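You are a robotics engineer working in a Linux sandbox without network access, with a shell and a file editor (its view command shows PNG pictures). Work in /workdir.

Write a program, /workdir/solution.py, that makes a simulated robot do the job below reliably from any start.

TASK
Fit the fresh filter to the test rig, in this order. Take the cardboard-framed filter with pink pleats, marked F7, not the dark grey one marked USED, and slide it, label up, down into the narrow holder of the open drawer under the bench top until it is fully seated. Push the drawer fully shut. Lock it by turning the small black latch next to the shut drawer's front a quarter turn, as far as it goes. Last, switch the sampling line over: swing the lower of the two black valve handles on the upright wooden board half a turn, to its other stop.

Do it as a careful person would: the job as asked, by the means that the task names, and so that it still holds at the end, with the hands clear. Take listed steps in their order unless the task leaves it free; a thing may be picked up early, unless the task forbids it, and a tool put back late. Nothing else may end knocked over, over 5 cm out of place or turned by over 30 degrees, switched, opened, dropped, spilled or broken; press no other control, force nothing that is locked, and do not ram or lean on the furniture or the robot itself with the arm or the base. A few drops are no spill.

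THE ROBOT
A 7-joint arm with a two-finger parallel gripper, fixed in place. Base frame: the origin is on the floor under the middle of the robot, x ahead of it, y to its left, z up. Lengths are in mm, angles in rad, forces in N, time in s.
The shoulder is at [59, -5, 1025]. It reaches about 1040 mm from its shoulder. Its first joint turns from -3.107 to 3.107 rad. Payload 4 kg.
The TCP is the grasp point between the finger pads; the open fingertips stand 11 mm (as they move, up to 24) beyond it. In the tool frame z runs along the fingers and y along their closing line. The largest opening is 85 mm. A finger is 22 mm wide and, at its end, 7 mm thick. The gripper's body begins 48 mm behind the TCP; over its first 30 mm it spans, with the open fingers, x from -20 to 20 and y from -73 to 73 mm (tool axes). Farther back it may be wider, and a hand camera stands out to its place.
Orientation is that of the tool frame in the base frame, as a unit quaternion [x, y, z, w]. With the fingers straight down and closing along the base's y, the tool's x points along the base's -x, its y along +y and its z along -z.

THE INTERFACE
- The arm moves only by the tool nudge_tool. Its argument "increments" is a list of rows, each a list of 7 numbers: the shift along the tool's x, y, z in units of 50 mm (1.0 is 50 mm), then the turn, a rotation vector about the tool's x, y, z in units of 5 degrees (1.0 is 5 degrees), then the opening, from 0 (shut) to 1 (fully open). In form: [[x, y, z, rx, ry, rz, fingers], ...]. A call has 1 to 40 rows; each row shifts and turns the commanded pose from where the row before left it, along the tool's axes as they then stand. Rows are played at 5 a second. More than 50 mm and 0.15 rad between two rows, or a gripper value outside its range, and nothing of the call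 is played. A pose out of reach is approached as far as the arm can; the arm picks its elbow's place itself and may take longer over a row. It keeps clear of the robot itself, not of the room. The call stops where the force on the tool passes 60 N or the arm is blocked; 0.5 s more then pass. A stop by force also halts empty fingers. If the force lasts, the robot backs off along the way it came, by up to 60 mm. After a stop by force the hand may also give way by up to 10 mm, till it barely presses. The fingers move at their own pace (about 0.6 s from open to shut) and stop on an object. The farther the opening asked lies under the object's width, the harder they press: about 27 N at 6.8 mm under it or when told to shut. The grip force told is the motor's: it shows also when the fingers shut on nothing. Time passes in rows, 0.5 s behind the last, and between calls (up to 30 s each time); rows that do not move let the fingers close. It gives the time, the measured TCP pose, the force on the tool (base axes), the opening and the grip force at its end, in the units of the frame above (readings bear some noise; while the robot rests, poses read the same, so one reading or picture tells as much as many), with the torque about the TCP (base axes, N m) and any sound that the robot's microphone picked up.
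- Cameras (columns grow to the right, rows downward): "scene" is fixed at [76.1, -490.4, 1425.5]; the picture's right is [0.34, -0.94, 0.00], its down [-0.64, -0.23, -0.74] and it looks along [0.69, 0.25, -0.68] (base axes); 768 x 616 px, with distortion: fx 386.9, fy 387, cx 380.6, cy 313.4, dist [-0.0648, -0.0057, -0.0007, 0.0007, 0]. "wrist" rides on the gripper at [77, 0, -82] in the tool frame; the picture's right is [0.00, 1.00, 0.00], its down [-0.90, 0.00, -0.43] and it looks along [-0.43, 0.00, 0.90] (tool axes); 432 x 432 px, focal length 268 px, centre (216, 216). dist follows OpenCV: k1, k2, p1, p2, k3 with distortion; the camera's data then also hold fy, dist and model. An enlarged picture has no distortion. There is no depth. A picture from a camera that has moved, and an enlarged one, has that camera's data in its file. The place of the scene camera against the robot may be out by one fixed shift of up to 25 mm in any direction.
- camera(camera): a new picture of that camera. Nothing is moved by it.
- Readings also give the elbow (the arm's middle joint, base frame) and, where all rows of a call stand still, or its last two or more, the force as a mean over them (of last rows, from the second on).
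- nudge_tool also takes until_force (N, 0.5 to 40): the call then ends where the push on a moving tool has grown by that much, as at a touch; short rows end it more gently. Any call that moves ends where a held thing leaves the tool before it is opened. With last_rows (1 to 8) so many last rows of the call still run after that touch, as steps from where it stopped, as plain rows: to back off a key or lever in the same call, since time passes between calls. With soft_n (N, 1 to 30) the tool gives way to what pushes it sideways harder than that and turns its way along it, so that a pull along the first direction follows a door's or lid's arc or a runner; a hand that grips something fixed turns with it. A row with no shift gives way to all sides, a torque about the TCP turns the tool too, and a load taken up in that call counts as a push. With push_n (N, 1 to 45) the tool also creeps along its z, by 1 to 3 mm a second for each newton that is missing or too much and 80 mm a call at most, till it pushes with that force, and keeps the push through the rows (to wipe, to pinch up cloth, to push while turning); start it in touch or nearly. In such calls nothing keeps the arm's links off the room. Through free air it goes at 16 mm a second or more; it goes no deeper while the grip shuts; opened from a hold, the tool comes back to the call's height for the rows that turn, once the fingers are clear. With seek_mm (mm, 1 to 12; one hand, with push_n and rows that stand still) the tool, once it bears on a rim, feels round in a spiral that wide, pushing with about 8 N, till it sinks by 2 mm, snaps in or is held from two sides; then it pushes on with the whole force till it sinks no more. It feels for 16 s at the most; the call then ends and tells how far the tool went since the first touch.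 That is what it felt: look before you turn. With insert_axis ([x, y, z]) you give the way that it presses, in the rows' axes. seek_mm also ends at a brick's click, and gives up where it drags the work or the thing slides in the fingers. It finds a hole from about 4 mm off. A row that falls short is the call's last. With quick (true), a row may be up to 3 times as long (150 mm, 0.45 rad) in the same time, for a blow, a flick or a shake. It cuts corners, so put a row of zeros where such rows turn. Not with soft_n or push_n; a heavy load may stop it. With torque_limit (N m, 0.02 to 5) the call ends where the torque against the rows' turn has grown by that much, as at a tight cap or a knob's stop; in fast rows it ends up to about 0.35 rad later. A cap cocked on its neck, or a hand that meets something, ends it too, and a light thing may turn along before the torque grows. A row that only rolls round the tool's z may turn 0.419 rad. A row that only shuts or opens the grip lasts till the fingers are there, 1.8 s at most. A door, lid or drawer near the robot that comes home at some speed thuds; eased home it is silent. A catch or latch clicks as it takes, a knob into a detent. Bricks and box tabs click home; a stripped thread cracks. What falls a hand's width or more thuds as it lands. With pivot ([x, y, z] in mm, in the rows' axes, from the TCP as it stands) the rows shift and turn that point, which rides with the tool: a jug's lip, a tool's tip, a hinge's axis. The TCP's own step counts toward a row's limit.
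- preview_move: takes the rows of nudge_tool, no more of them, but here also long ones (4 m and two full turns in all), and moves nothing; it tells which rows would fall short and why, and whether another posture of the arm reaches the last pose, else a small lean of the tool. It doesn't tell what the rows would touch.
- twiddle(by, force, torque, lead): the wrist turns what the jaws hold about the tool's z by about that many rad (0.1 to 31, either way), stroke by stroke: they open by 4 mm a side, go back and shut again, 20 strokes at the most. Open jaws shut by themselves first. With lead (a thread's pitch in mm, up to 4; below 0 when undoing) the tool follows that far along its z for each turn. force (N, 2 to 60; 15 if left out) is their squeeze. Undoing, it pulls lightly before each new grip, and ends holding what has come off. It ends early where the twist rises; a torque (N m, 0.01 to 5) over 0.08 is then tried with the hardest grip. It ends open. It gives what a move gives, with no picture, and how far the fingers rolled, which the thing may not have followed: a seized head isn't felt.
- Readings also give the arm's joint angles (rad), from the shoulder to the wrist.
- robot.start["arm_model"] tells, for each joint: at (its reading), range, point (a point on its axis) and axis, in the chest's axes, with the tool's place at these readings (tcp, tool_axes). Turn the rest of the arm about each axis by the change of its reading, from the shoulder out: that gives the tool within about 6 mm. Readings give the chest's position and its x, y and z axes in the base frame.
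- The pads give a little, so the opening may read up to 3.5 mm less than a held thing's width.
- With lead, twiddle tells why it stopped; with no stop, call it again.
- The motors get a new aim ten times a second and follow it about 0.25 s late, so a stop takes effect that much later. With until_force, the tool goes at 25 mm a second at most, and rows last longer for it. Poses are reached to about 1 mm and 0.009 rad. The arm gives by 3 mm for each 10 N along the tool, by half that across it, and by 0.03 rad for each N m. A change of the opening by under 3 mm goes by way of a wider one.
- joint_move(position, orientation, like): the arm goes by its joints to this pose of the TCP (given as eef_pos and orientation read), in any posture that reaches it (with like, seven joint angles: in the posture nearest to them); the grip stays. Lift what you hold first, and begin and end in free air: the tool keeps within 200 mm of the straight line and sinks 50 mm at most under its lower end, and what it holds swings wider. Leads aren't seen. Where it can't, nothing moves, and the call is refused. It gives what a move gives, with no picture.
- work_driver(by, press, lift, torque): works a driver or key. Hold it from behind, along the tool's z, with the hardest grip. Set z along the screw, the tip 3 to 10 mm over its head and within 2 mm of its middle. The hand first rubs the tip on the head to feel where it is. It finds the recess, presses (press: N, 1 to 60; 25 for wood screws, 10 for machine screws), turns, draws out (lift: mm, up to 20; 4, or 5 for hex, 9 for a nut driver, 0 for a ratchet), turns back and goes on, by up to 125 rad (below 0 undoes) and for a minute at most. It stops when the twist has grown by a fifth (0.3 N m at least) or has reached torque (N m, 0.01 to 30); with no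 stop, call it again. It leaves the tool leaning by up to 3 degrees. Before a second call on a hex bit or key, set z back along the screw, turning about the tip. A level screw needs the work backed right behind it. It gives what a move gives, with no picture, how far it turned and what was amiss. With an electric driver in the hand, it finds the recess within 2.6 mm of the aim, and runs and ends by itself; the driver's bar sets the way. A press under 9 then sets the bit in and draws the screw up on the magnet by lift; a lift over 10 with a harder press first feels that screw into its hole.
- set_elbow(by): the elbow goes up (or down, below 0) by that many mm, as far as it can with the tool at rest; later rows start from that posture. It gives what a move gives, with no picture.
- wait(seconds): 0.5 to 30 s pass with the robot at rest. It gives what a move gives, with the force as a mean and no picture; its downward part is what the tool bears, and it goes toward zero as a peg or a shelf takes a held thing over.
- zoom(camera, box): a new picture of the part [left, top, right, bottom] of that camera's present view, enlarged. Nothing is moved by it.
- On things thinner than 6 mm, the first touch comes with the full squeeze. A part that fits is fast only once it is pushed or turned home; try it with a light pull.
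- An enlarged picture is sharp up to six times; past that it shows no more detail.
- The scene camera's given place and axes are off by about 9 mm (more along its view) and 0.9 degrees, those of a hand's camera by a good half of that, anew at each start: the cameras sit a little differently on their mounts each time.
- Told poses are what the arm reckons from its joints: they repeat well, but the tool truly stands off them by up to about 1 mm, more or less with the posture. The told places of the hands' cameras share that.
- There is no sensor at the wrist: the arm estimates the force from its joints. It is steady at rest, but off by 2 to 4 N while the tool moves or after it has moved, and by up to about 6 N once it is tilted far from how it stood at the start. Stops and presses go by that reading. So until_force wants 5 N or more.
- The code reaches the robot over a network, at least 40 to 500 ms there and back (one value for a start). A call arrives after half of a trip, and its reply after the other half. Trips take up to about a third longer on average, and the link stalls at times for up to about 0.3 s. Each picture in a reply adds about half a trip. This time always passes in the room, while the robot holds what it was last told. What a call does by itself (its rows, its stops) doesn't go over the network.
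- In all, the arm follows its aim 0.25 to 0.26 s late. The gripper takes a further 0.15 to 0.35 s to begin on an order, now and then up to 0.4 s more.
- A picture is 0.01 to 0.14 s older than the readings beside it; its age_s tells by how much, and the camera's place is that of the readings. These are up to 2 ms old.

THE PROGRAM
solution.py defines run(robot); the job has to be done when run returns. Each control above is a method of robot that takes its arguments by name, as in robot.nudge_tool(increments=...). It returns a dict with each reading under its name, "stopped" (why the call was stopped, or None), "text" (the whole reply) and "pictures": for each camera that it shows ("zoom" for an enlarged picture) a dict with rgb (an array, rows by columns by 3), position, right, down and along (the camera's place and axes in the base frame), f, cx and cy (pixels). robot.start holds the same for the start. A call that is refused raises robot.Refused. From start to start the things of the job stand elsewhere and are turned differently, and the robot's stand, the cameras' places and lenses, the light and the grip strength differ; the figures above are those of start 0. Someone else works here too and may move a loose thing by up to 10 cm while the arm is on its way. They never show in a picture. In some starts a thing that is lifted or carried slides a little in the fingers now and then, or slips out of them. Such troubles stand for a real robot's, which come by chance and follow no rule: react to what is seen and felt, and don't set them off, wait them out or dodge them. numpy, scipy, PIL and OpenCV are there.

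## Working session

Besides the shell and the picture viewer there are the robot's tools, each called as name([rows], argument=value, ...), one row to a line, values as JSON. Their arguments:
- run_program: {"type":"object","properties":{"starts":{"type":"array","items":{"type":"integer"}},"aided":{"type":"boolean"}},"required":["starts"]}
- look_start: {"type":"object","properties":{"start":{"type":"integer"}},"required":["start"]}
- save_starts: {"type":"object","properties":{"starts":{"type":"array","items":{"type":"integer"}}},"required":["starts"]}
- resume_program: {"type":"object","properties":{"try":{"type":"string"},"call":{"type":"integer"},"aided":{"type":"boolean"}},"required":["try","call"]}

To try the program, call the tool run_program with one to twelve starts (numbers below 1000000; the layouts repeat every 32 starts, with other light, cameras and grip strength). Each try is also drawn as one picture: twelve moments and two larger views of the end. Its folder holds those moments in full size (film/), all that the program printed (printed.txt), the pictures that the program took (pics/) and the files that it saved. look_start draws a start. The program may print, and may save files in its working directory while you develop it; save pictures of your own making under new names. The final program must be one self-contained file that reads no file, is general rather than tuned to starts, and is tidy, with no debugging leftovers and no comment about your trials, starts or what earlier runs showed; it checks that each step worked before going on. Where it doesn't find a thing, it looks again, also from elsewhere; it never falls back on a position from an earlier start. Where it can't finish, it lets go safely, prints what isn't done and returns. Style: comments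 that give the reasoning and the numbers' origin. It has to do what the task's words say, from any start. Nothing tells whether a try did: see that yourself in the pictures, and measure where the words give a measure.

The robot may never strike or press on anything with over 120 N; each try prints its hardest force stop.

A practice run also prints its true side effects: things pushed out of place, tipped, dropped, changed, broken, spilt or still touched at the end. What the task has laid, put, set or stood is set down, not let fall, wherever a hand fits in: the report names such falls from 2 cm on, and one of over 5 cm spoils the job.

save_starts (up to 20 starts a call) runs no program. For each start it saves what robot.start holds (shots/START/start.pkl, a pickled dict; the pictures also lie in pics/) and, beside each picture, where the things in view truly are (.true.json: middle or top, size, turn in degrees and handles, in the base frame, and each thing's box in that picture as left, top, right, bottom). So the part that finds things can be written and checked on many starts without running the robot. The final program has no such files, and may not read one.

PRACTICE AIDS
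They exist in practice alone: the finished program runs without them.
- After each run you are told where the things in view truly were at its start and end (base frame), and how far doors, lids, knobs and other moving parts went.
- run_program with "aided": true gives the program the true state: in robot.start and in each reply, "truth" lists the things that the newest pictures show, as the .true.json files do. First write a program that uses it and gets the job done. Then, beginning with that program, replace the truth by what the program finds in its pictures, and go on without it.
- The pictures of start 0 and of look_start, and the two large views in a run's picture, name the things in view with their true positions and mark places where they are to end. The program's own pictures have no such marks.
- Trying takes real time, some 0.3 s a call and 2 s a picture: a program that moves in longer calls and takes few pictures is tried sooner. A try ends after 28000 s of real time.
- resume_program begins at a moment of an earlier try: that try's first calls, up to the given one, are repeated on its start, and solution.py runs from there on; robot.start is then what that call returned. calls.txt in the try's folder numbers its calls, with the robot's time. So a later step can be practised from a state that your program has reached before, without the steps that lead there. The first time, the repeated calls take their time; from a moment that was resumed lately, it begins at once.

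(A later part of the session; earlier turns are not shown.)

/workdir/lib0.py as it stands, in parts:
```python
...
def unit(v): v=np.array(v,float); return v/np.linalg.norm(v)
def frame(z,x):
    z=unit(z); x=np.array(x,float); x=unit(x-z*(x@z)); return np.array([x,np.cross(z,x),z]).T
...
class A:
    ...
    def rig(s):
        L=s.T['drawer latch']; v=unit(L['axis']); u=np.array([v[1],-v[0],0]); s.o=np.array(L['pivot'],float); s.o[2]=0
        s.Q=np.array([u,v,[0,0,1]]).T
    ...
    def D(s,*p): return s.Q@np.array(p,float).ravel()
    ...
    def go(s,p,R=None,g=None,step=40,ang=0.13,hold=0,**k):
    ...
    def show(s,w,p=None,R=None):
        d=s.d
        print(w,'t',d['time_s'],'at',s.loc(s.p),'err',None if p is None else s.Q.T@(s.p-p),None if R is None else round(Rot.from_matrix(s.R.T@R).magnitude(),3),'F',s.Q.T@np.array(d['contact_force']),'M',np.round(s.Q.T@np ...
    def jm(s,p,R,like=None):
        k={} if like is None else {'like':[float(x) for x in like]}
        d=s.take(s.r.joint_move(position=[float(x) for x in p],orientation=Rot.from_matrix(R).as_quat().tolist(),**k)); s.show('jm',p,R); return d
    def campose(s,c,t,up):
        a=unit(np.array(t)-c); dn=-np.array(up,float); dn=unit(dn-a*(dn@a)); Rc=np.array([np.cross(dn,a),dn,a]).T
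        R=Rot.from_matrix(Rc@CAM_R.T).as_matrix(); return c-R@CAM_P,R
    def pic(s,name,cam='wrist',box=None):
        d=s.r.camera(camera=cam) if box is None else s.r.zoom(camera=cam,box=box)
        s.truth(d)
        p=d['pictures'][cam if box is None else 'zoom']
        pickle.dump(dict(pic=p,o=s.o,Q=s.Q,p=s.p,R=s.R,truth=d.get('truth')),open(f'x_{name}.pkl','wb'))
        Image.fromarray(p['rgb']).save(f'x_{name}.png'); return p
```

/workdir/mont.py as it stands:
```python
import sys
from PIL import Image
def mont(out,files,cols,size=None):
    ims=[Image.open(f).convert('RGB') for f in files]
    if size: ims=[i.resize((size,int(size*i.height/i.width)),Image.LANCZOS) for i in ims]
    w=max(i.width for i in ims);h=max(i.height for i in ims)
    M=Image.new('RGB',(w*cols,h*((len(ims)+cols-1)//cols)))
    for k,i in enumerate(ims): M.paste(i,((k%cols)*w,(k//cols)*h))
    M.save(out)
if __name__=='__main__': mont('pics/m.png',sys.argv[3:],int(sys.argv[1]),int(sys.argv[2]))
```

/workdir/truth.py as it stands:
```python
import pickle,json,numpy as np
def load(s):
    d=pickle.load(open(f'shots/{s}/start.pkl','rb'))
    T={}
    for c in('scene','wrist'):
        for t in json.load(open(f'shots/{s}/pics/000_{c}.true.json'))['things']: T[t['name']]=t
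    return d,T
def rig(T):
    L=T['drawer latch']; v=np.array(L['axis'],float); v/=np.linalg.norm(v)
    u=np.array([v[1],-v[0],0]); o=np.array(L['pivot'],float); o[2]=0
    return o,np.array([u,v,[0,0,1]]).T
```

View /workdir/pics/m.png

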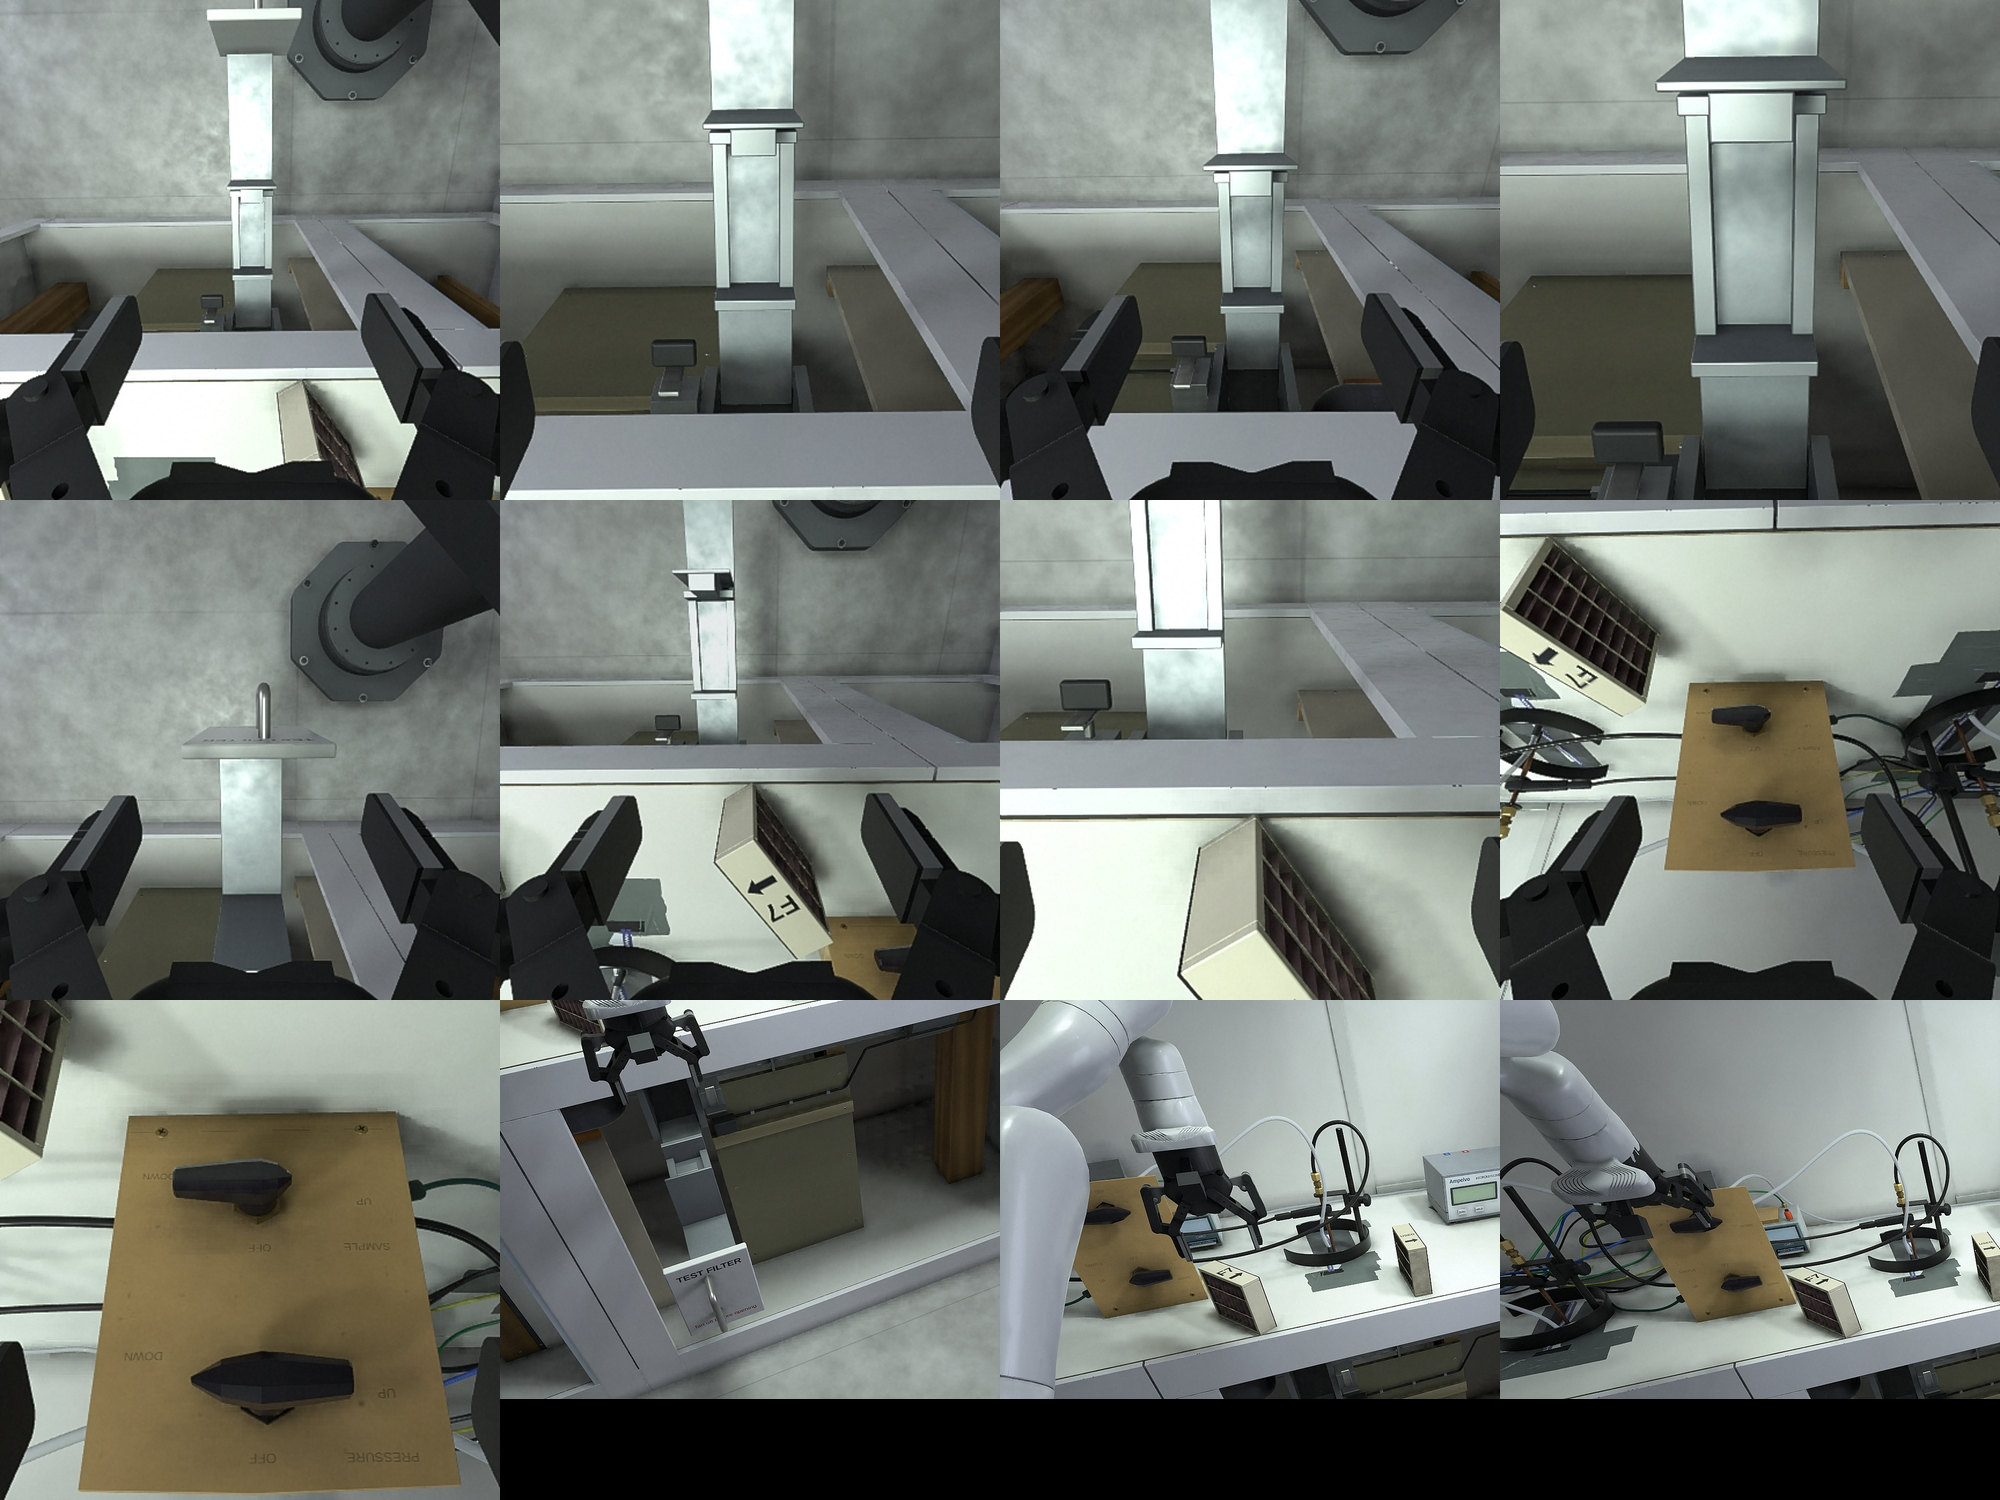

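```bash
cd /workdir; cat > kin0.py <<'E'
class Kin:
    def __init__(s,start):
        m=start['arm_model']; C=np.array(start['chest axes']).T; c=np.array(start['chest position'])
        s.at=np.array(m['at']); s.lo,s.hi=np.array(m['range']).T
        s.pt=np.array(m['point'])@C.T+c; s.ax=np.array([unit(a) for a in np.array(m['axis'])@C.T])
        s.tcp=C@np.array(m['tcp'])+c; s.R0=Rot.from_matrix(C@np.array(m['tool_axes']).T).as_matrix()
    def fk(s,q):
        R=np.eye(3);t=np.zeros(3);P=[];Ax=[]
        Rs=Rot.from_rotvec(s.ax*(q-s.at)[:,None]).as_matrix()
        for i in range(7):
            P.append(R@s.pt[i]+t);Ax.append(R@s.ax[i])
            t=t+R@(s.pt[i]-Rs[i]@s.pt[i]);R=R@Rs[i]
        return R@s.tcp+t,R@s.R0,np.array(P),np.array(Ax)
    def ik(s,p,R,q,n=60):
        q=np.array(q,float)
        for i in range(n):
            pc,Rc,P,Ax=s.fk(q)
            e=np.r_[(p-pc)/300,Rot.from_matrix(R@Rc.T).as_rotvec()]
            if np.linalg.norm(e)<1e-3: return q
            J=np.r_[np.cross(Ax,pc-P).T/300,Ax.T]
            dq=J.T@np.linalg.solve(J@J.T+1e-3*np.eye(6),e)
            q=np.clip(q+dq*min(1,0.4/np.abs(dq).max()),s.lo+0.05,s.hi-0.05)
        return None
E
cat > k1.py <<'E'
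exec(open('lib0.py').read()); exec(open('kin0.py').read())
from truth import *
d,T=load(0); K=Kin(d)
for q in ([0.284, 0.583, 0.241, 0.871, -0.042, 1.81, -2.442],[0]*7):
    p,R,P,Ax=K.fk(np.array(q)); print(p,R,P,Ax,sep='\n')
E
python3 k1.py
```

```text
[ 563.4   67.1 1108.4]
[[-0.7 -0.7 -0.1]
 [-0.7  0.7 -0.1]
 [ 0.1  0.  -1. ]]
[[  59.9    0.   896.5]
 [  61.3   -5.1 1024.9]
 [ 174.3   21.2 1200.5]
 [ 285.    60.1 1375.3]
 [ 490.2   86.8 1401.3]
 [ 594.7   97.4 1414.8]
 [ 577.8   81.  1249.1]]
[[ 0.   0.   1. ]
 [-0.3  1.   0. ]
 [-0.5 -0.2 -0.8]
 [-0.1  1.  -0.1]
 [-1.  -0.1 -0.1]
 [-0.1  1.  -0.1]
 [ 0.1  0.1  1. ]]
[  60.1    1.3 2069.6]
[[-1.  0.  0.]
 [-0. -1.  0.]
 [ 0.  0.  1.]]
[[  59.9    0.   896.5]
 [  59.8   -5.3 1024.9]
 [  59.9  -11.7 1235.2]
 [  59.9   -5.3 1445.7]
 [  60.     1.  1654.1]
 [  60.     1.2 1760.1]
 [  60.     1.3 1927.5]]
[[ 0.  0.  1.]
 [-0.  1.  0.]
 [-0. -0. -1.]
 [-0.  1. -0.]
 [-0. -0. -1.]
 [-0.  1. -0.]
 [-0. -0. -1.]]
```

```bash
cd /workdir; cat > e2.py <<'E'
def run(robot):
    a=A(robot); a.rig(); a.show('start'); K=Kin(robot.start)
    sc=robot.start['pictures']['scene']
    def px(p):
        d=p-sc['position']; z=d@sc['along']; return np.array([sc['cx']+sc['f']*(d@sc['right'])/z,sc['cy']+sc['f']*(d@sc['down'])/z])
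    # hand shape
    p=np.array([520,-330,1050.])
    for i,(x,g) in enumerate([((-.94,-.34,0),1),((-.34,.94,0),1),((-.34,.94,0),.3),((.94,.34,0),.3),((.94,.34,0),0)]):
        R=frame((0,0,-1),x)
        q=K.ik(p,R,a.q) 
        if q is None or np.abs(q-a.q).max()>2: 
            q0=a.q.copy(); q0[6]*=-1; q=K.ik(p,R,q0)
        a.jm(p,R,q); a.go(p,R,g=g,hold=4)
        c=px(p+[0,0,110]); a.pic(f'hand{i}','scene',box=[int(c[0]-150),int(c[1]-120),int(c[0]+150),int(c[1]+120)])
    a.go(p,R,g=1)
    def view(name,c,t,up,zoom=True):
        p,R=a.campose(a.P(c),a.P(t),a.D(up))
        best=None
        for q7 in(-2.5,-1,0,1,2.5):
            q0=a.q.copy();q0[6]=q7;q=K.ik(p,R,q0)
            if q is not None and (best is None or np.abs(q-a.q).sum()<np.abs(best-a.q).sum()): best=q
        if best is None: print('no ik',name); return
        try: a.jm(p,R,best)
        except robot.Refused as e: print('refused',name,e); return
        a.pic(name)
        if zoom: a.pic(name+'_z',box=[126,126,306,306])
    view('a',(-66,-330,1100),(-66,-200,720),(0,-1,0))
    view('b',(100,-300,1050),(-66,-117,720),(0,0,1))
    view('c',(130,-300,950),(-66,-117,720),(0,0,1))
    view('d',(100,-300,880),(0,-10,750),(0,0,1))
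    view('e',(70,-220,830),(0,-10,750),(0,0,1))
    view('f',(100,-300,1050),(-66,-380,750),(0,0,1))
    view('g',(-66,-330,1150),(-66,-117,750),(0,0,1))
    view('h',(-250,-260,1050),(-66,-117,720),(0,0,1))
    view('i',(-260,-200,930),(-66,-117,720),(0,0,1))
    view('j',(-250,-260,1150),(-288,170,972),(0,0,1))
    view('k',(-288,-30,1080),(-288,170,972),(0,0,1))
    view('l',(-420,0,1100),(-288,170,972),(0,0,1))
    view('m',(-200,-30,1160),(-288,170,972),(0,0,1))
E
cat lib0.py kin0.py e2.py > solution.py
```

```text
(no output)
```

run_program(starts=[0], aided=true)

```text
start 0: the program ran to its end; ended at 95 s after 46 calls; force stops 3, the hardest at 66 N; side effects: none; picture: runs/005_start0/film.png
truly, at the start (base frame, mm): fine filter middle [692.0, 302.0, 950.0], turned -12.0 degrees; filter drawer middle [541.0, 48.0, 717.0], slid to 390.0 (shut 0.0, open 390.0); drawer latch middle [733.0, 145.0, 755.0], turned to 90.0 degrees (shut 0.0, open 90.0); lower sample valve middle [665.0, 471.0, 972.0], turned to -90.0 degrees (shut -90.0, open 90.0)
truly, at the end (base frame, mm): fine filter middle [692.0, 302.0, 950.0], turned -12.0 degrees; filter drawer middle [541.0, 48.0, 717.0], slid to 390.0 (shut 0.0, open 390.0); drawer latch middle [733.0, 145.0, 755.0], turned to 90.0 degrees (shut 0.0, open 90.0); lower sample valve middle [665.0, 471.0, 972.0], turned to -90.0 degrees (shut -90.0, open 90.0); valve board middle [688.0, 513.0, 1018.0], turned -45.0 degrees; upper pressure valve middle [653.0, 482.0, 1089.0], turned to 90.0 degrees (shut -90.0, open 90.0); downstream earth lead middle [831.0, 467.0, 995.0]; board earth lead middle [599.0, 676.0, 913.0]; downstream pressure tube middle [886.0, 349.0, 1099.0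]; downstream sample tube middle [918.0, 311.0, 1041.0]; upstream sample tube middle [589.0, 681.0, 1074.0]; downstream earth clip middle [968.0, 356.0, 995.0], turned -45.0 degrees; upstream clamp knob middle [564.0, 720.0, 1006.0], turned to 0.0 degrees (shut 0.0, open 180.0); clogged filter middle [934.0, 85.0, 950.0], turned -45.0 degrees; upstream pressure tube middle [510.0, 718.0, 1090.0]
truly, parts that move: filter drawer slides from 0 (shut) to 390 (open) mm: 390 at the start, 390 to 390 on the way, 390 at the end; drawer latch turns from 0 (shut) to 90 (open) degrees: 90 at the start, 90 to 90 on the way, 90 at the end; lower sample valve turns from -90 (shut) to 90 (open) degrees: -90 at the start, -90 to -90 on the way, -90 at the end; upper pressure valve turns from -90 (shut) to 90 (open) degrees: 90 at the start, 90 to 90 on the way, 90 at the end; upstream clamp knob turns from 0 (shut) to 180 (open) degrees: 0 at the start, 0 to 0 on the way, 0 at the end
, -0.01, 0.17] op 85.0 0.0 q [-0.38, 0.66, 0.55, 0.96, -0.33, 1.59, 1.18] elb [-130.1 -492.  1353.9] None []
jm t 47.4 at [ -65.9 -263.2 1009.6] err [ 0.1 -0.3 -0.1] 0.004 F [2.1 0.4 0.2] M [0.09, 0.26, 0.23] op 85.0 0.0 q [0.51, 0.47, 0.68, 1.46, -0.2, 1.38, -2.18] elb [-314.7 -403.8 1398.2] None []
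jm t 62.2 at [  75.7 -272.6  943.7] err [0.4 0.2 0. ] 0.004 F [ 1.3 -0.4 -3.6] M [0.21, 0.49, -0.18] op 85.0 0.0 q [-0.43, 1.07, 0.44, 1.02, -1.17, 1.96, 2.39] elb [ -24.  -465.3 1223.1] None []
jm t 64.9 at [  86.8 -259.4  854.3] err [-0.   0.4  0.1] 0.005 F [-0.1 -1.2 -2.2] M [-0.06, 0.26, -0.36] op 85.0 0.1 q [-0.59, 1.42, 0.04, 0.66, -1.02, 1.96, 2.29] elb [  36.1 -514.1 1088.9] None []
jm t 68.1 at [  72.3 -219.3  806.9] err [0.1 0.1 0.3] 0.002 F [-2.3 -1.3 -1.7] M [0.15, -0.02, -0.63] op 85.0 0.0 q [-0.69, 1.45, -0.09, 1.25, -1.35, 1.63, 2.7] elb [  43.1 -556.6 1076. ] None []
jm t 70.1 at [  41.4 -135.7  761.8] err [-0.5 -0.2  0.4] 0.004 F [-1.3 -1.4 -4.3] M [0.4, 0.23, -0.66] op 85.0 0.1 q [-0.58, 1.59, -0.18, 1.18, -1.44, 1.54, 2.76] elb [  39.5 -507.6 1018.1] None []
no ik f
jm t 75.3 at [ -65.9 -310.1 1040.1] err [ 0.1 -0.2  0.8] 0.006 F [-1.7 -2.  -3. ] M [0.37, 0.1, -0.32] op 85.0 0.0 q [-0.6, 0.18, 0.1, 2.14, -1.14, 1.11, 2.19] elb [-295.5 -581.3 1438. ] None []
no ik h
jm t 84.5 at [-212.1 -180.2  829.7] err [ 0.3 -0.5 -0.4] 0.005 F [ 0.6 -1.1 -4.8] M [0.76, -0.65, 0.18] op 85.0 0.0 q [0.9, 1.06, -0.3, 2.26, -1.43, -1.51, -0.11] elb [-408.6 -224.8 1231.9] None []
no ik j
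jm t 89.3 at [-231.   -13.6  892.6] err [  57.   -61.6 -106.3] 0.44 F [ -3.2 -16.5   4.9] M [0.91, 0.05, 0.41] op 81.9 0.0 q [0.54, 0.88, -0.08, 2.34, -0.13, -1.36, -0.11] elb [-290.6 -276.4 1293.8] the force on the tool passed its limit at 60 N (the readings are from after the stop); the commanded pose is now the measured one []
jm t 91.9 at [-237.6   -8.8  901.7] err [ 136.7  -67.7 -114.1] 0.314 F [  2.8 -18.6   4.3] M [0.8, 0.18, 0.45] op 80.0 0.0 q [0.66, 0.86, -0.08, 2.31, -0.35, -1.33, -0.02] elb [-329.6 -275.7 1300.9] the force on the tool passed its limit at 64 N (the readings are from after the stop); the commanded pose is now the measured one []
jm t 94.7 at [-240.8   -4.7  903.7] err [ -17.1  -28.6 -160.4] 0.782 F [-2.4 -7.4 -2. ] M [0.99, -0.04, 0.0] op 80.3 0.0 q [0.64, 0.82, -0.02, 2.32, -0.2, -1.25, -0.09] elb [-323.  -287.8 1314. ] the force on the tool passed its limit at 66 N (the readings are from after the stop); the commanded pose is now the measured one []
```

```bash
cd /workdir; r=runs/005_start0; python3 mont.py 3 660 $r/x_hand?.png; cp pics/m.png pics/ma.png;  python3 mont.py 4 500 $r/x_{a,b,c,d,e,g,i}{,_z}.png
```

```text
(no output)
```

View /workdir/pics/ma.png

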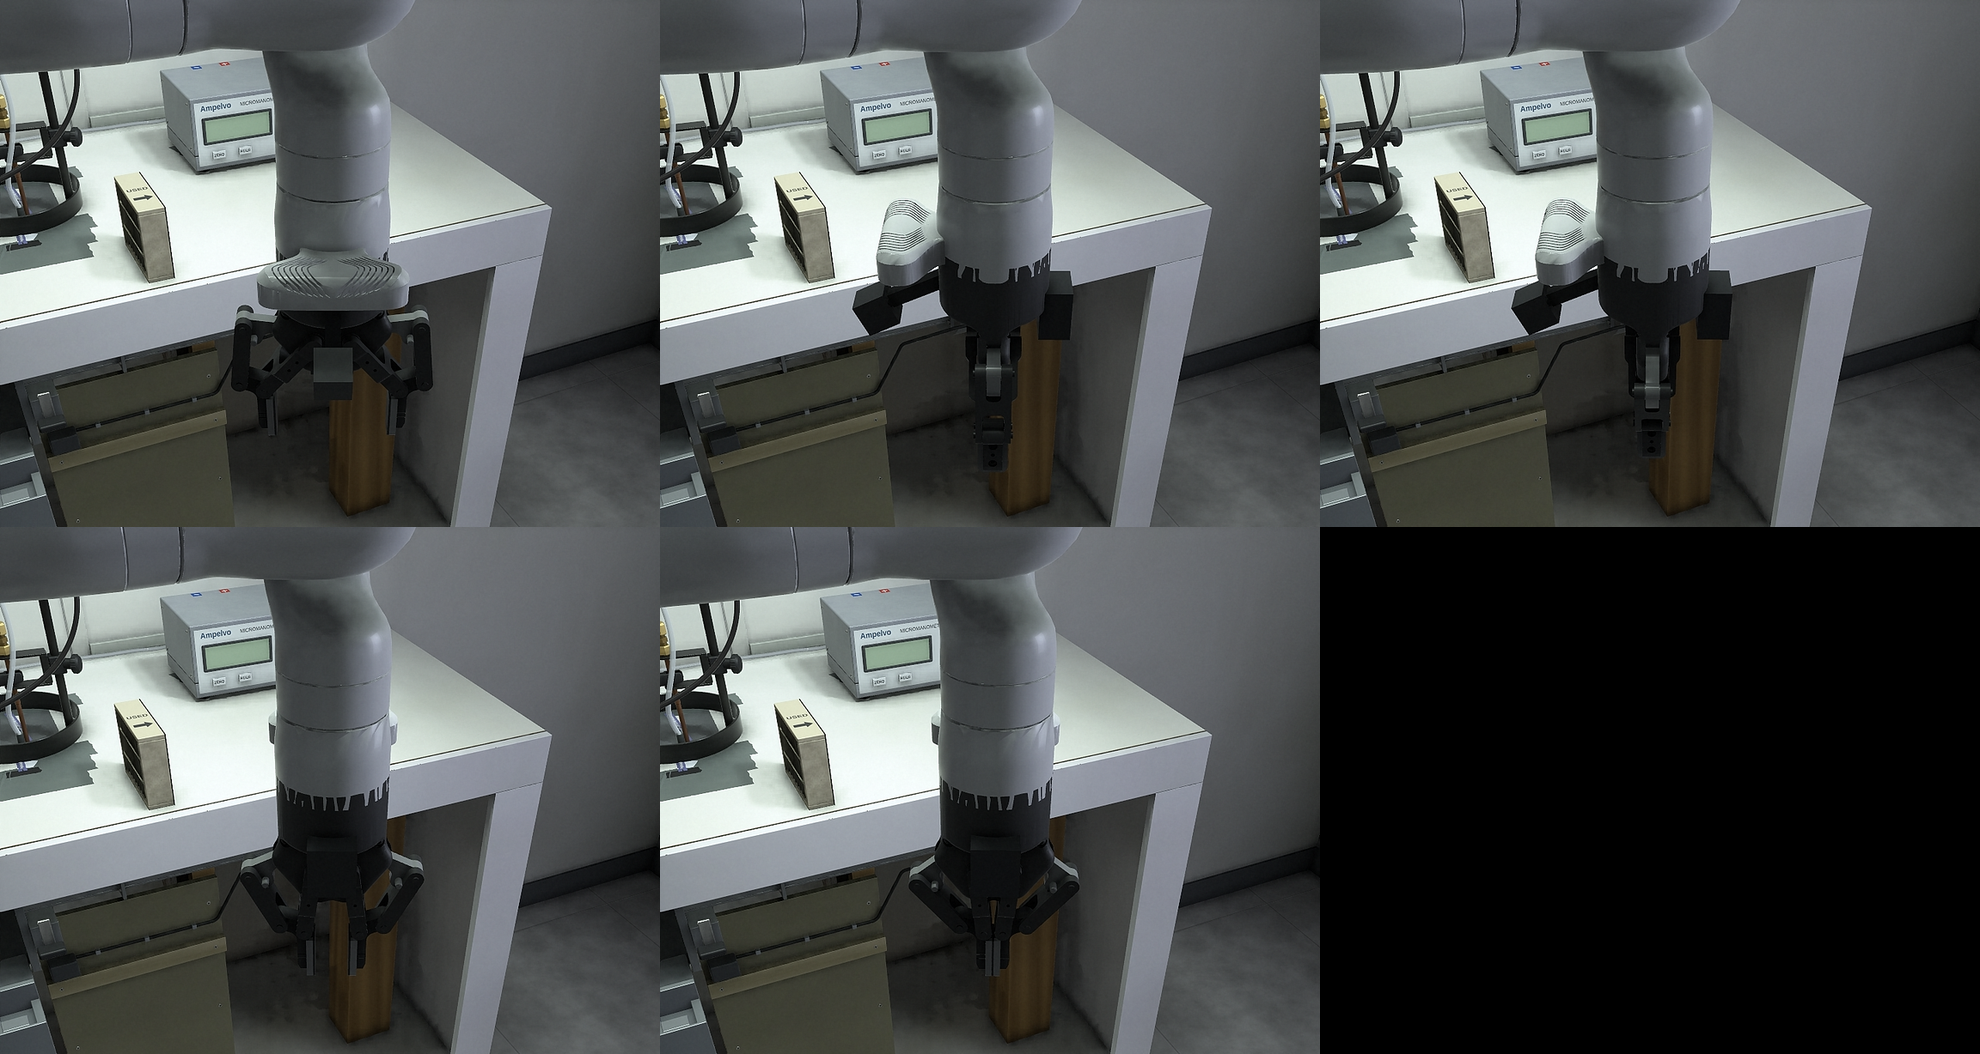

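View /workdir/pics/m.png

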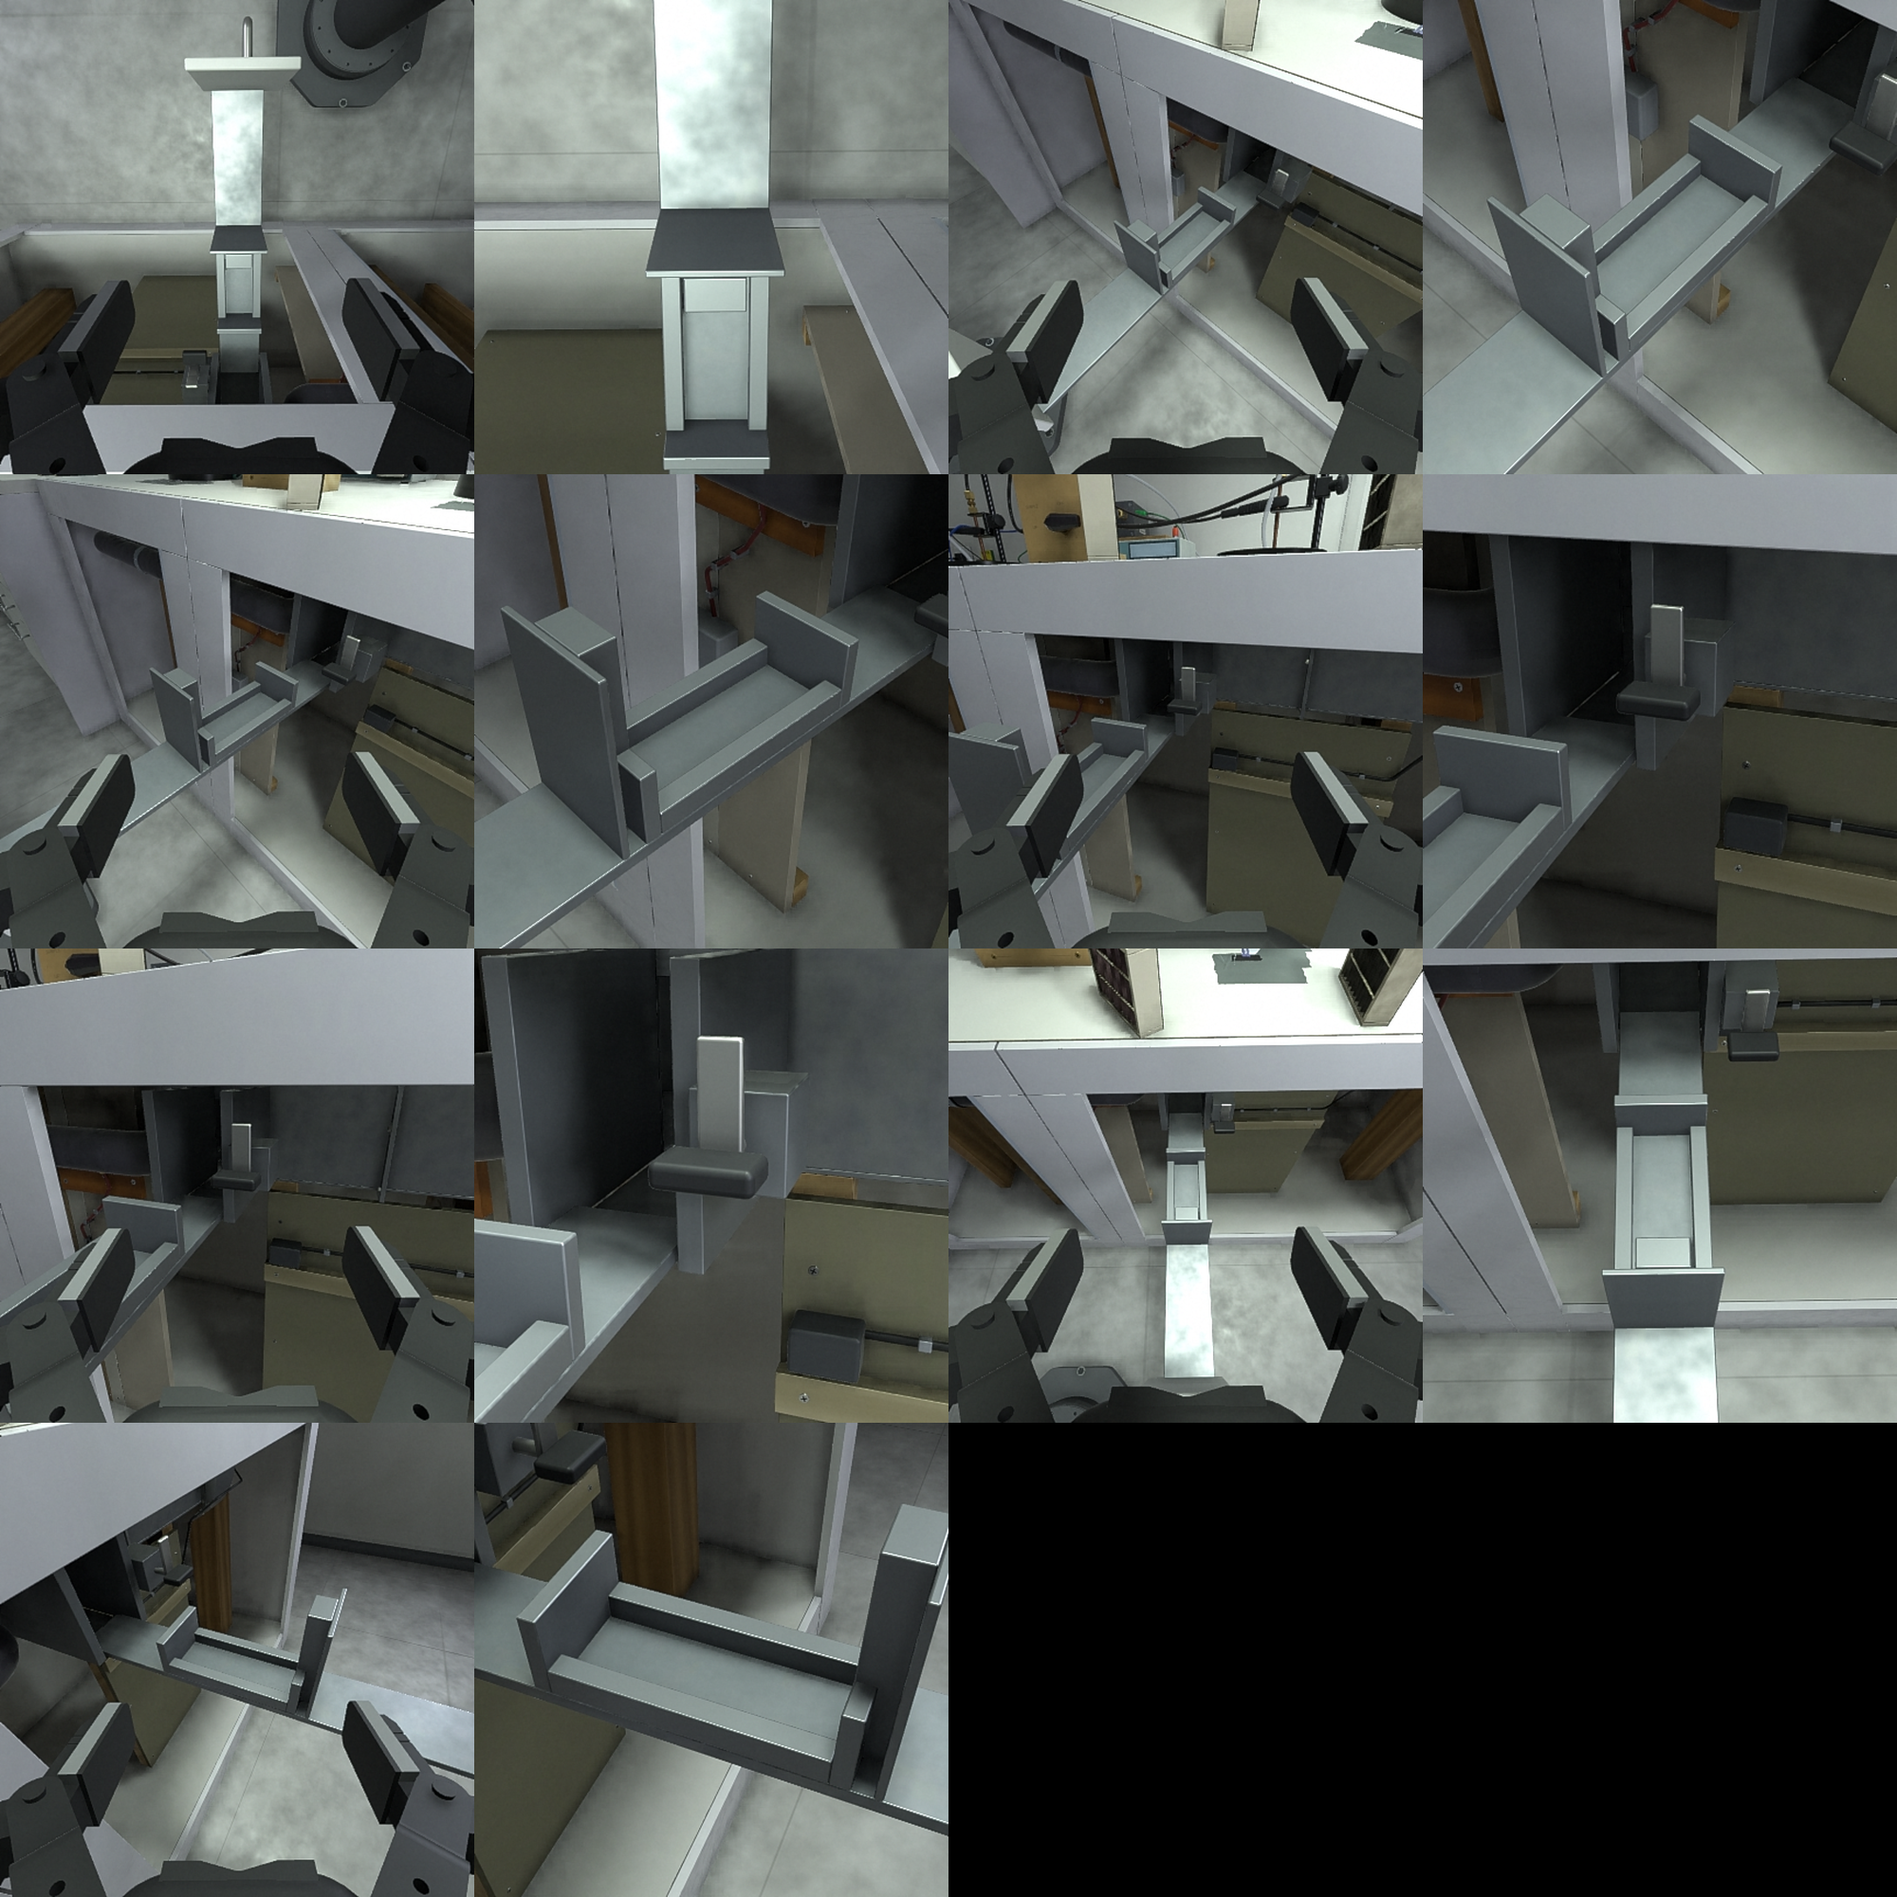

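```bash
cd /workdir; cat > tri.py <<'E'
import pickle,numpy as np
np.set_printoptions(precision=1,suppress=True,linewidth=200)
def cam(name,run='runs/005_start0'):
    if '/' in name: run,name=name.rsplit('/',1)
    d=pickle.load(open(f'{run}/x_{name}.pkl','rb')); p=d['pic']
    return d['Q'].T@(p['position']-d['o']), d['Q'].T@np.array([p['right'],p['down'],p['along']]).T, p
def ray(name,x,y):
    c,R,p=cam(name); d=R@[(x-p['cx'])/p['f'],(y-p['cy'])/p['f'],1]; return c,d/np.linalg.norm(d)
T=483
names=[n+s for n in 'abcdegi' for s in ('','_z')]
def mray(X,Y):
    k=int(Y//T)*4+int(X//T); return ray(names[k],(X%T)*432/T,(Y%T)*432/T)
def tri(*rays):
    A=sum(np.eye(3)-np.outer(d,d) for c,d in rays); b=sum((np.eye(3)-np.outer(d,d))@c for c,d in rays)
    p=np.linalg.solve(A,b); return p,max(np.linalg.norm(np.cross(p-c,d)) for c,d in rays).round(1)
def pl(r,ax,val):
    c,d=r; return c+d*(val-c[ax])/d[ax]
if __name__=='__main__':
    m=mray
    print('plate top right front',tri(m(658,278),m(1620,283),m(611,696),m(1755,1298)))
    print('plate top left front',tri(m(799,278),m(1516,205),m(511,621),m(1632,1298)))
    print('plate bottom right front',tri(m(672,213),m(1634,381),m(634,873),m(1747,1352)))
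    print('post top right back',tri(m(697,317),m(1620,229),m(628,647),m(1721,1261),m(903,1578)) )
    print('post top left back',tri(m(759,317),m(1576,197),m(580,618),m(1666,1261)) )
    print('back plate top right front',tri(m(1807,175),m(865,659),m(1738,1124),m(1590,765),m(578,1265)))
    print('back plate top left front',tri(m(1721,123),m(771,608),m(1645,1124),m(1460,748)))
    print('back plate top right back',tri(m(1814,169),m(874,653),m(1738,1116),m(1596,758),m(587,1257)))
    print('rail top right inner back',tri(m(1786,200),m(836,689),m(1720,1148),m(1574,818)))
    print('rail top right outer back',tri(m(1801,209),m(854,699),m(1736,1148),m(1591,823)))
    print('front end top right back',tri(m(1657,322),m(668,783)))
    print('front end top right front',tri(m(1646,331),m(655,792)))
    print('tongue top',tri(m(1697,618),m(734,1057),m(1791,1010)))
    print('knob',tri(m(1688,716),m(720,1196),m(1785,1068)))
    print('knob top outline',[pl(m(*p),2,756) for p in((1759,1052),(1812,1052),(1812,1072),(1759,1072))])
    print('front plate',[pl(m(*p),1,-385) for p in((188,70),(306,70),(203,92),(298,92))])
    r=lambda n,x,y:ray('runs/004_start0/'+n,x*432/500,y*432/500)
    print('front top',tri(m(188,70),r('front',183,258),r('top',207,20)),tri(m(306,70),r('front',336,258),r('top',300,20)),tri(m(188,60),r('front',183,244),r('top',207,9)))
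    print('handle',tri(m(252,17),r('front',263,183)))
    print('bench seam top',tri(m(1014,1071),m(1133,17),m(185,510)))
    print('apron bottom/leg right',tri(m(1188,98),m(235,582),m(1056,645),m(1106,1115)))
    print('leg left',tri(m(1108,64),m(163,557)))
    print('housing right wall bottom',tri(m(1670,781),m(693,1293)),tri(m(1685,783),m(716,1297)))
    print('housing left wall top',tri(m(494,976),m(1631,984)), 'bottom',tri(m(1631,1070),m(1785,100)))
E
python3 tri.py
```

```text
plate top right front (array([ -34. , -199.3,  799. ]), np.float64(9.4))
plate top left front (array([ -98. , -199.9,  799.3]), np.float64(9.0))
plate bottom right front (array([ -33.3, -200.3,  706.6]), np.float64(11.4))
post top right back (array([ -54.8, -176.7,  793. ]), np.float64(9.6))
post top left back (array([ -80.3, -180. ,  800.4]), np.float64(9.8))
back plate top right front (array([-34.3, -48.1, 742.4]), np.float64(2.3))
back plate top left front (array([-98.4, -49.6, 743.3]), np.float64(2.6))
back plate top right back (array([-34.2, -41.8, 742.8]), np.float64(2.1))
rail top right inner back (array([-44.8, -51.4, 717.2]), np.float64(4.5))
rail top right outer back (array([-34. , -51.7, 717.4]), np.float64(3.1))
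front end top right back (array([ -31.5, -178.3,  747.8]), np.float64(0.6))
front end top right front (array([ -32.6, -184.5,  746.2]), np.float64(0.2))
tongue top (array([ -0.6,   3. , 797.6]), np.float64(1.0))
knob (array([ -0.6, -10.1, 754.9]), np.float64(1.1))
knob top outline [array([-17.1,   4.2, 756. ]), array([ 20. ,   3.9, 756. ]), array([ 18.5, -13.7, 756. ]), array([-18. , -13.5, 756. ])]
front plate [array([ -20.4, -385. ,  809.8]), array([-120.9, -385. ,  810.5]), array([ -17.5, -385. ,  680.6]), array([-137. , -385. ,  681.8])]
front top (array([ -21.3, -384.2,  811.5]), np.float64(1.8)) (array([-120.2, -384.1,  813.3]), np.float64(1.6)) (array([ -21.7, -393. ,  811.7]), np.float64(1.7))
handle (array([ -75.7, -433.5,  777.3]), np.float64(0.3))
bench seam top (array([-304. ,   -3.9,  904.2]), np.float64(2.7))
apron bottom/leg right (array([-213.6,    6.8,  822.7]), np.float64(4.5))
leg left (array([-361.9,  -20.3,  836.9]), np.float64(2.9))
housing right wall bottom (array([-27.9,  35.6, 693.8]), np.float64(0.9)) (array([-45.5, 113.8, 651.2]), np.float64(0.1))
housing left wall top (array([-99.2,  11.4, 818.1]), np.float64(4.7)) bottom (array([-112.4,   37.5,  696.5]), np.float64(0.5))
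```

```bash
cd /workdir; cat > ba0.py <<'E'
import tri as t, numpy as np, re
from scipy.optimize import least_squares
from scipy.spatial.transform import Rotation as Rot
H=np.zeros(6)
cache={}
cam0=t.cam
def cam(name,run='runs/005_start0'):
    if name not in cache: cache[name]=cam0(name,run)
    c,R,p=cache[name]; return c+R@H[:3],R@Rot.from_rotvec(H[3:]).as_matrix(),p
t.cam=cam
m=t.mray
S=[[(658,278),(1620,283),(611,696),(1755,1298)],[(799,278),(1516,205),(511,621),(1632,1298)],[(672,213),(1634,381),(634,873),(1747,1352)],[(697,317),(1620,229),(628,647),(1721,1261),(903,1578)],[(759,317),(1576,197),(580,618),(1666,1261)],[(1807,175),(865,659),(1738,1124),(1590,765),(578,1265)],[(1721,123),(771,608),(1645,1124),(1460,748)],[(1814,169),(874,653),(1738,1116),(1596,758),(587,1257)],[(1697,618),(734,1057),(1791,1010)],[(1014,1071),(1133,17),(185,510)]]
def res(h):
    H[:]=h; o=[]
    for s in S:
        r=[m(*x) for x in s]; p,_=t.tri(*r); o+=[np.cross(p-c,d) for c,d in r]
    return np.r_[np.ravel(o),h[:3]/5,h[3:]/0.01]
if __name__=='__main__':
    r=least_squares(res,np.zeros(6),loss='soft_l1',x_scale=[1,1,1,.003,.003,.003]); print(r.x[:3],np.degrees(r.x[3:])); H[:]=r.x
    src=open('tri.py').read().split("if __name__=='__main__':")[1]
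    exec('if 1:'+src,t.__dict__)
E
python3 ba0.py
```

```text
[-0.3  2.4 -4.3] [-0.6 -0.3  0.1]
plate top right front (array([ -33.6, -200.8,  795.1]), np.float64(1.7))
plate top left front (array([ -98.9, -201.5,  795.2]), np.float64(0.7))
plate bottom right front (array([ -32.8, -202. ,  699.5]), np.float64(1.7))
post top right back (array([ -55.1, -177.4,  788.1]), np.float64(6.5))
post top left back (array([ -81. , -181.1,  796.2]), np.float64(0.8))
back plate top right front (array([-34.7, -51.5, 736.7]), np.float64(0.9))
back plate top left front (array([-100.4,  -52. ,  736.1]), np.float64(1.1))
back plate top right back (array([-34.6, -45.1, 737.1]), np.float64(0.8))
rail top right inner back (array([-45.8, -53.8, 709.3]), np.float64(3.1))
rail top right outer back (array([-34.7, -54.1, 709.6]), np.float64(2.3))
front end top right back (array([ -28.6, -184. ,  745.4]), np.float64(0.1))
front end top right front (array([ -29.7, -190.3,  743.7]), np.float64(0.2))
tongue top (array([ -1.4,  -1.1, 793.2]), np.float64(0.4))
knob (array([ -1.5, -14.6, 750.2]), np.float64(0.4))
knob top outline [array([-19.9,  -5.2, 756. ]), array([ 17.1,  -5.6, 756. ]), array([ 15.7, -23. , 756. ]), array([-20.7, -22.7, 756. ])]
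front plate [array([ -15.5, -385. ,  792.3]), array([-123.9, -385. ,  791.1]), array([ -10.3, -385. ,  640.8]), array([-142.9, -385. ,  638.8])]
front top (array([ -19.5, -380. ,  813.9]), np.float64(1.7)) (array([-119.2, -379.7,  815.5]), np.float64(2.3)) (array([ -19.9, -388.9,  813.7]), np.float64(1.5))
handle (array([ -74.4, -429.3,  780.5]), np.float64(0.3))
bench seam top (array([-312. ,   -2.3,  898. ]), np.float64(2.3))
apron bottom/leg right (array([-217.8,    5.8,  816.3]), np.float64(5.7))
leg left (array([-365.6,  -22.9,  830.8]), np.float64(3.2))
housing right wall bottom (array([-13.2,  -9. , 710.8]), np.float64(0.6)) (array([-24.8,  47.4, 679.2]), np.float64(0.0))
housing left wall top (array([-101.3,    7.7,  814. ]), np.float64(5.7)) bottom (array([-116.8,   41.4,  680.2]), np.float64(1.3))
```

```bash
cd /workdir; cat > hand1.py <<'E'
import pickle,numpy as np,cv2
# rectify the scene zooms onto the tool's plane facing the camera
out=[]
for name,plane in(('hand1','xz'),('hand0','yz'),('hand3','yz'),('hand4','yz')):
    d=pickle.load(open(f'runs/005_start0/x_{name}.pkl','rb')); p=d['pic']
    s=3; a,z=np.meshgrid(np.arange(-120,120,1/s),np.arange(-260,50,1/s))
    L=np.stack([a,0*a,z] if plane=='xz' else [0*a,a,z],-1)
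    W=L@d['R'].T+d['p']-p['position']; zc=W@p['along']
    im=cv2.remap(p['rgb'],(p['cx']+p['f']*(W@p['right'])/zc).astype('f4'),(p['cy']+p['f']*(W@p['down'])/zc).astype('f4'),cv2.INTER_CUBIC)
    im=(255*(im/255)**0.55).astype('u1')
    for g in range(-120,120,20): cv2.line(im,((g+120)*s,0),((g+120)*s,im.shape[0]),(255,255,0) if g else (255,0,0),1); cv2.putText(im,str(g),((g+120)*s+2,12),0,.4,(255,0,0))
    for g in range(-260,50,20): cv2.line(im,(0,(g+260)*s),(im.shape[1],(g+260)*s),(255,255,0) if g else (255,0,0),1); cv2.putText(im,str(g),(2,(g+260)*s-2),0,.4,(255,0,0))
    out.append(im)
cv2.imwrite('pics/m.png',np.vstack([np.hstack(out[:2]),np.hstack(out[2:])])[...,::-1])
E
python3 hand1.py
```

```text
(no output)
```

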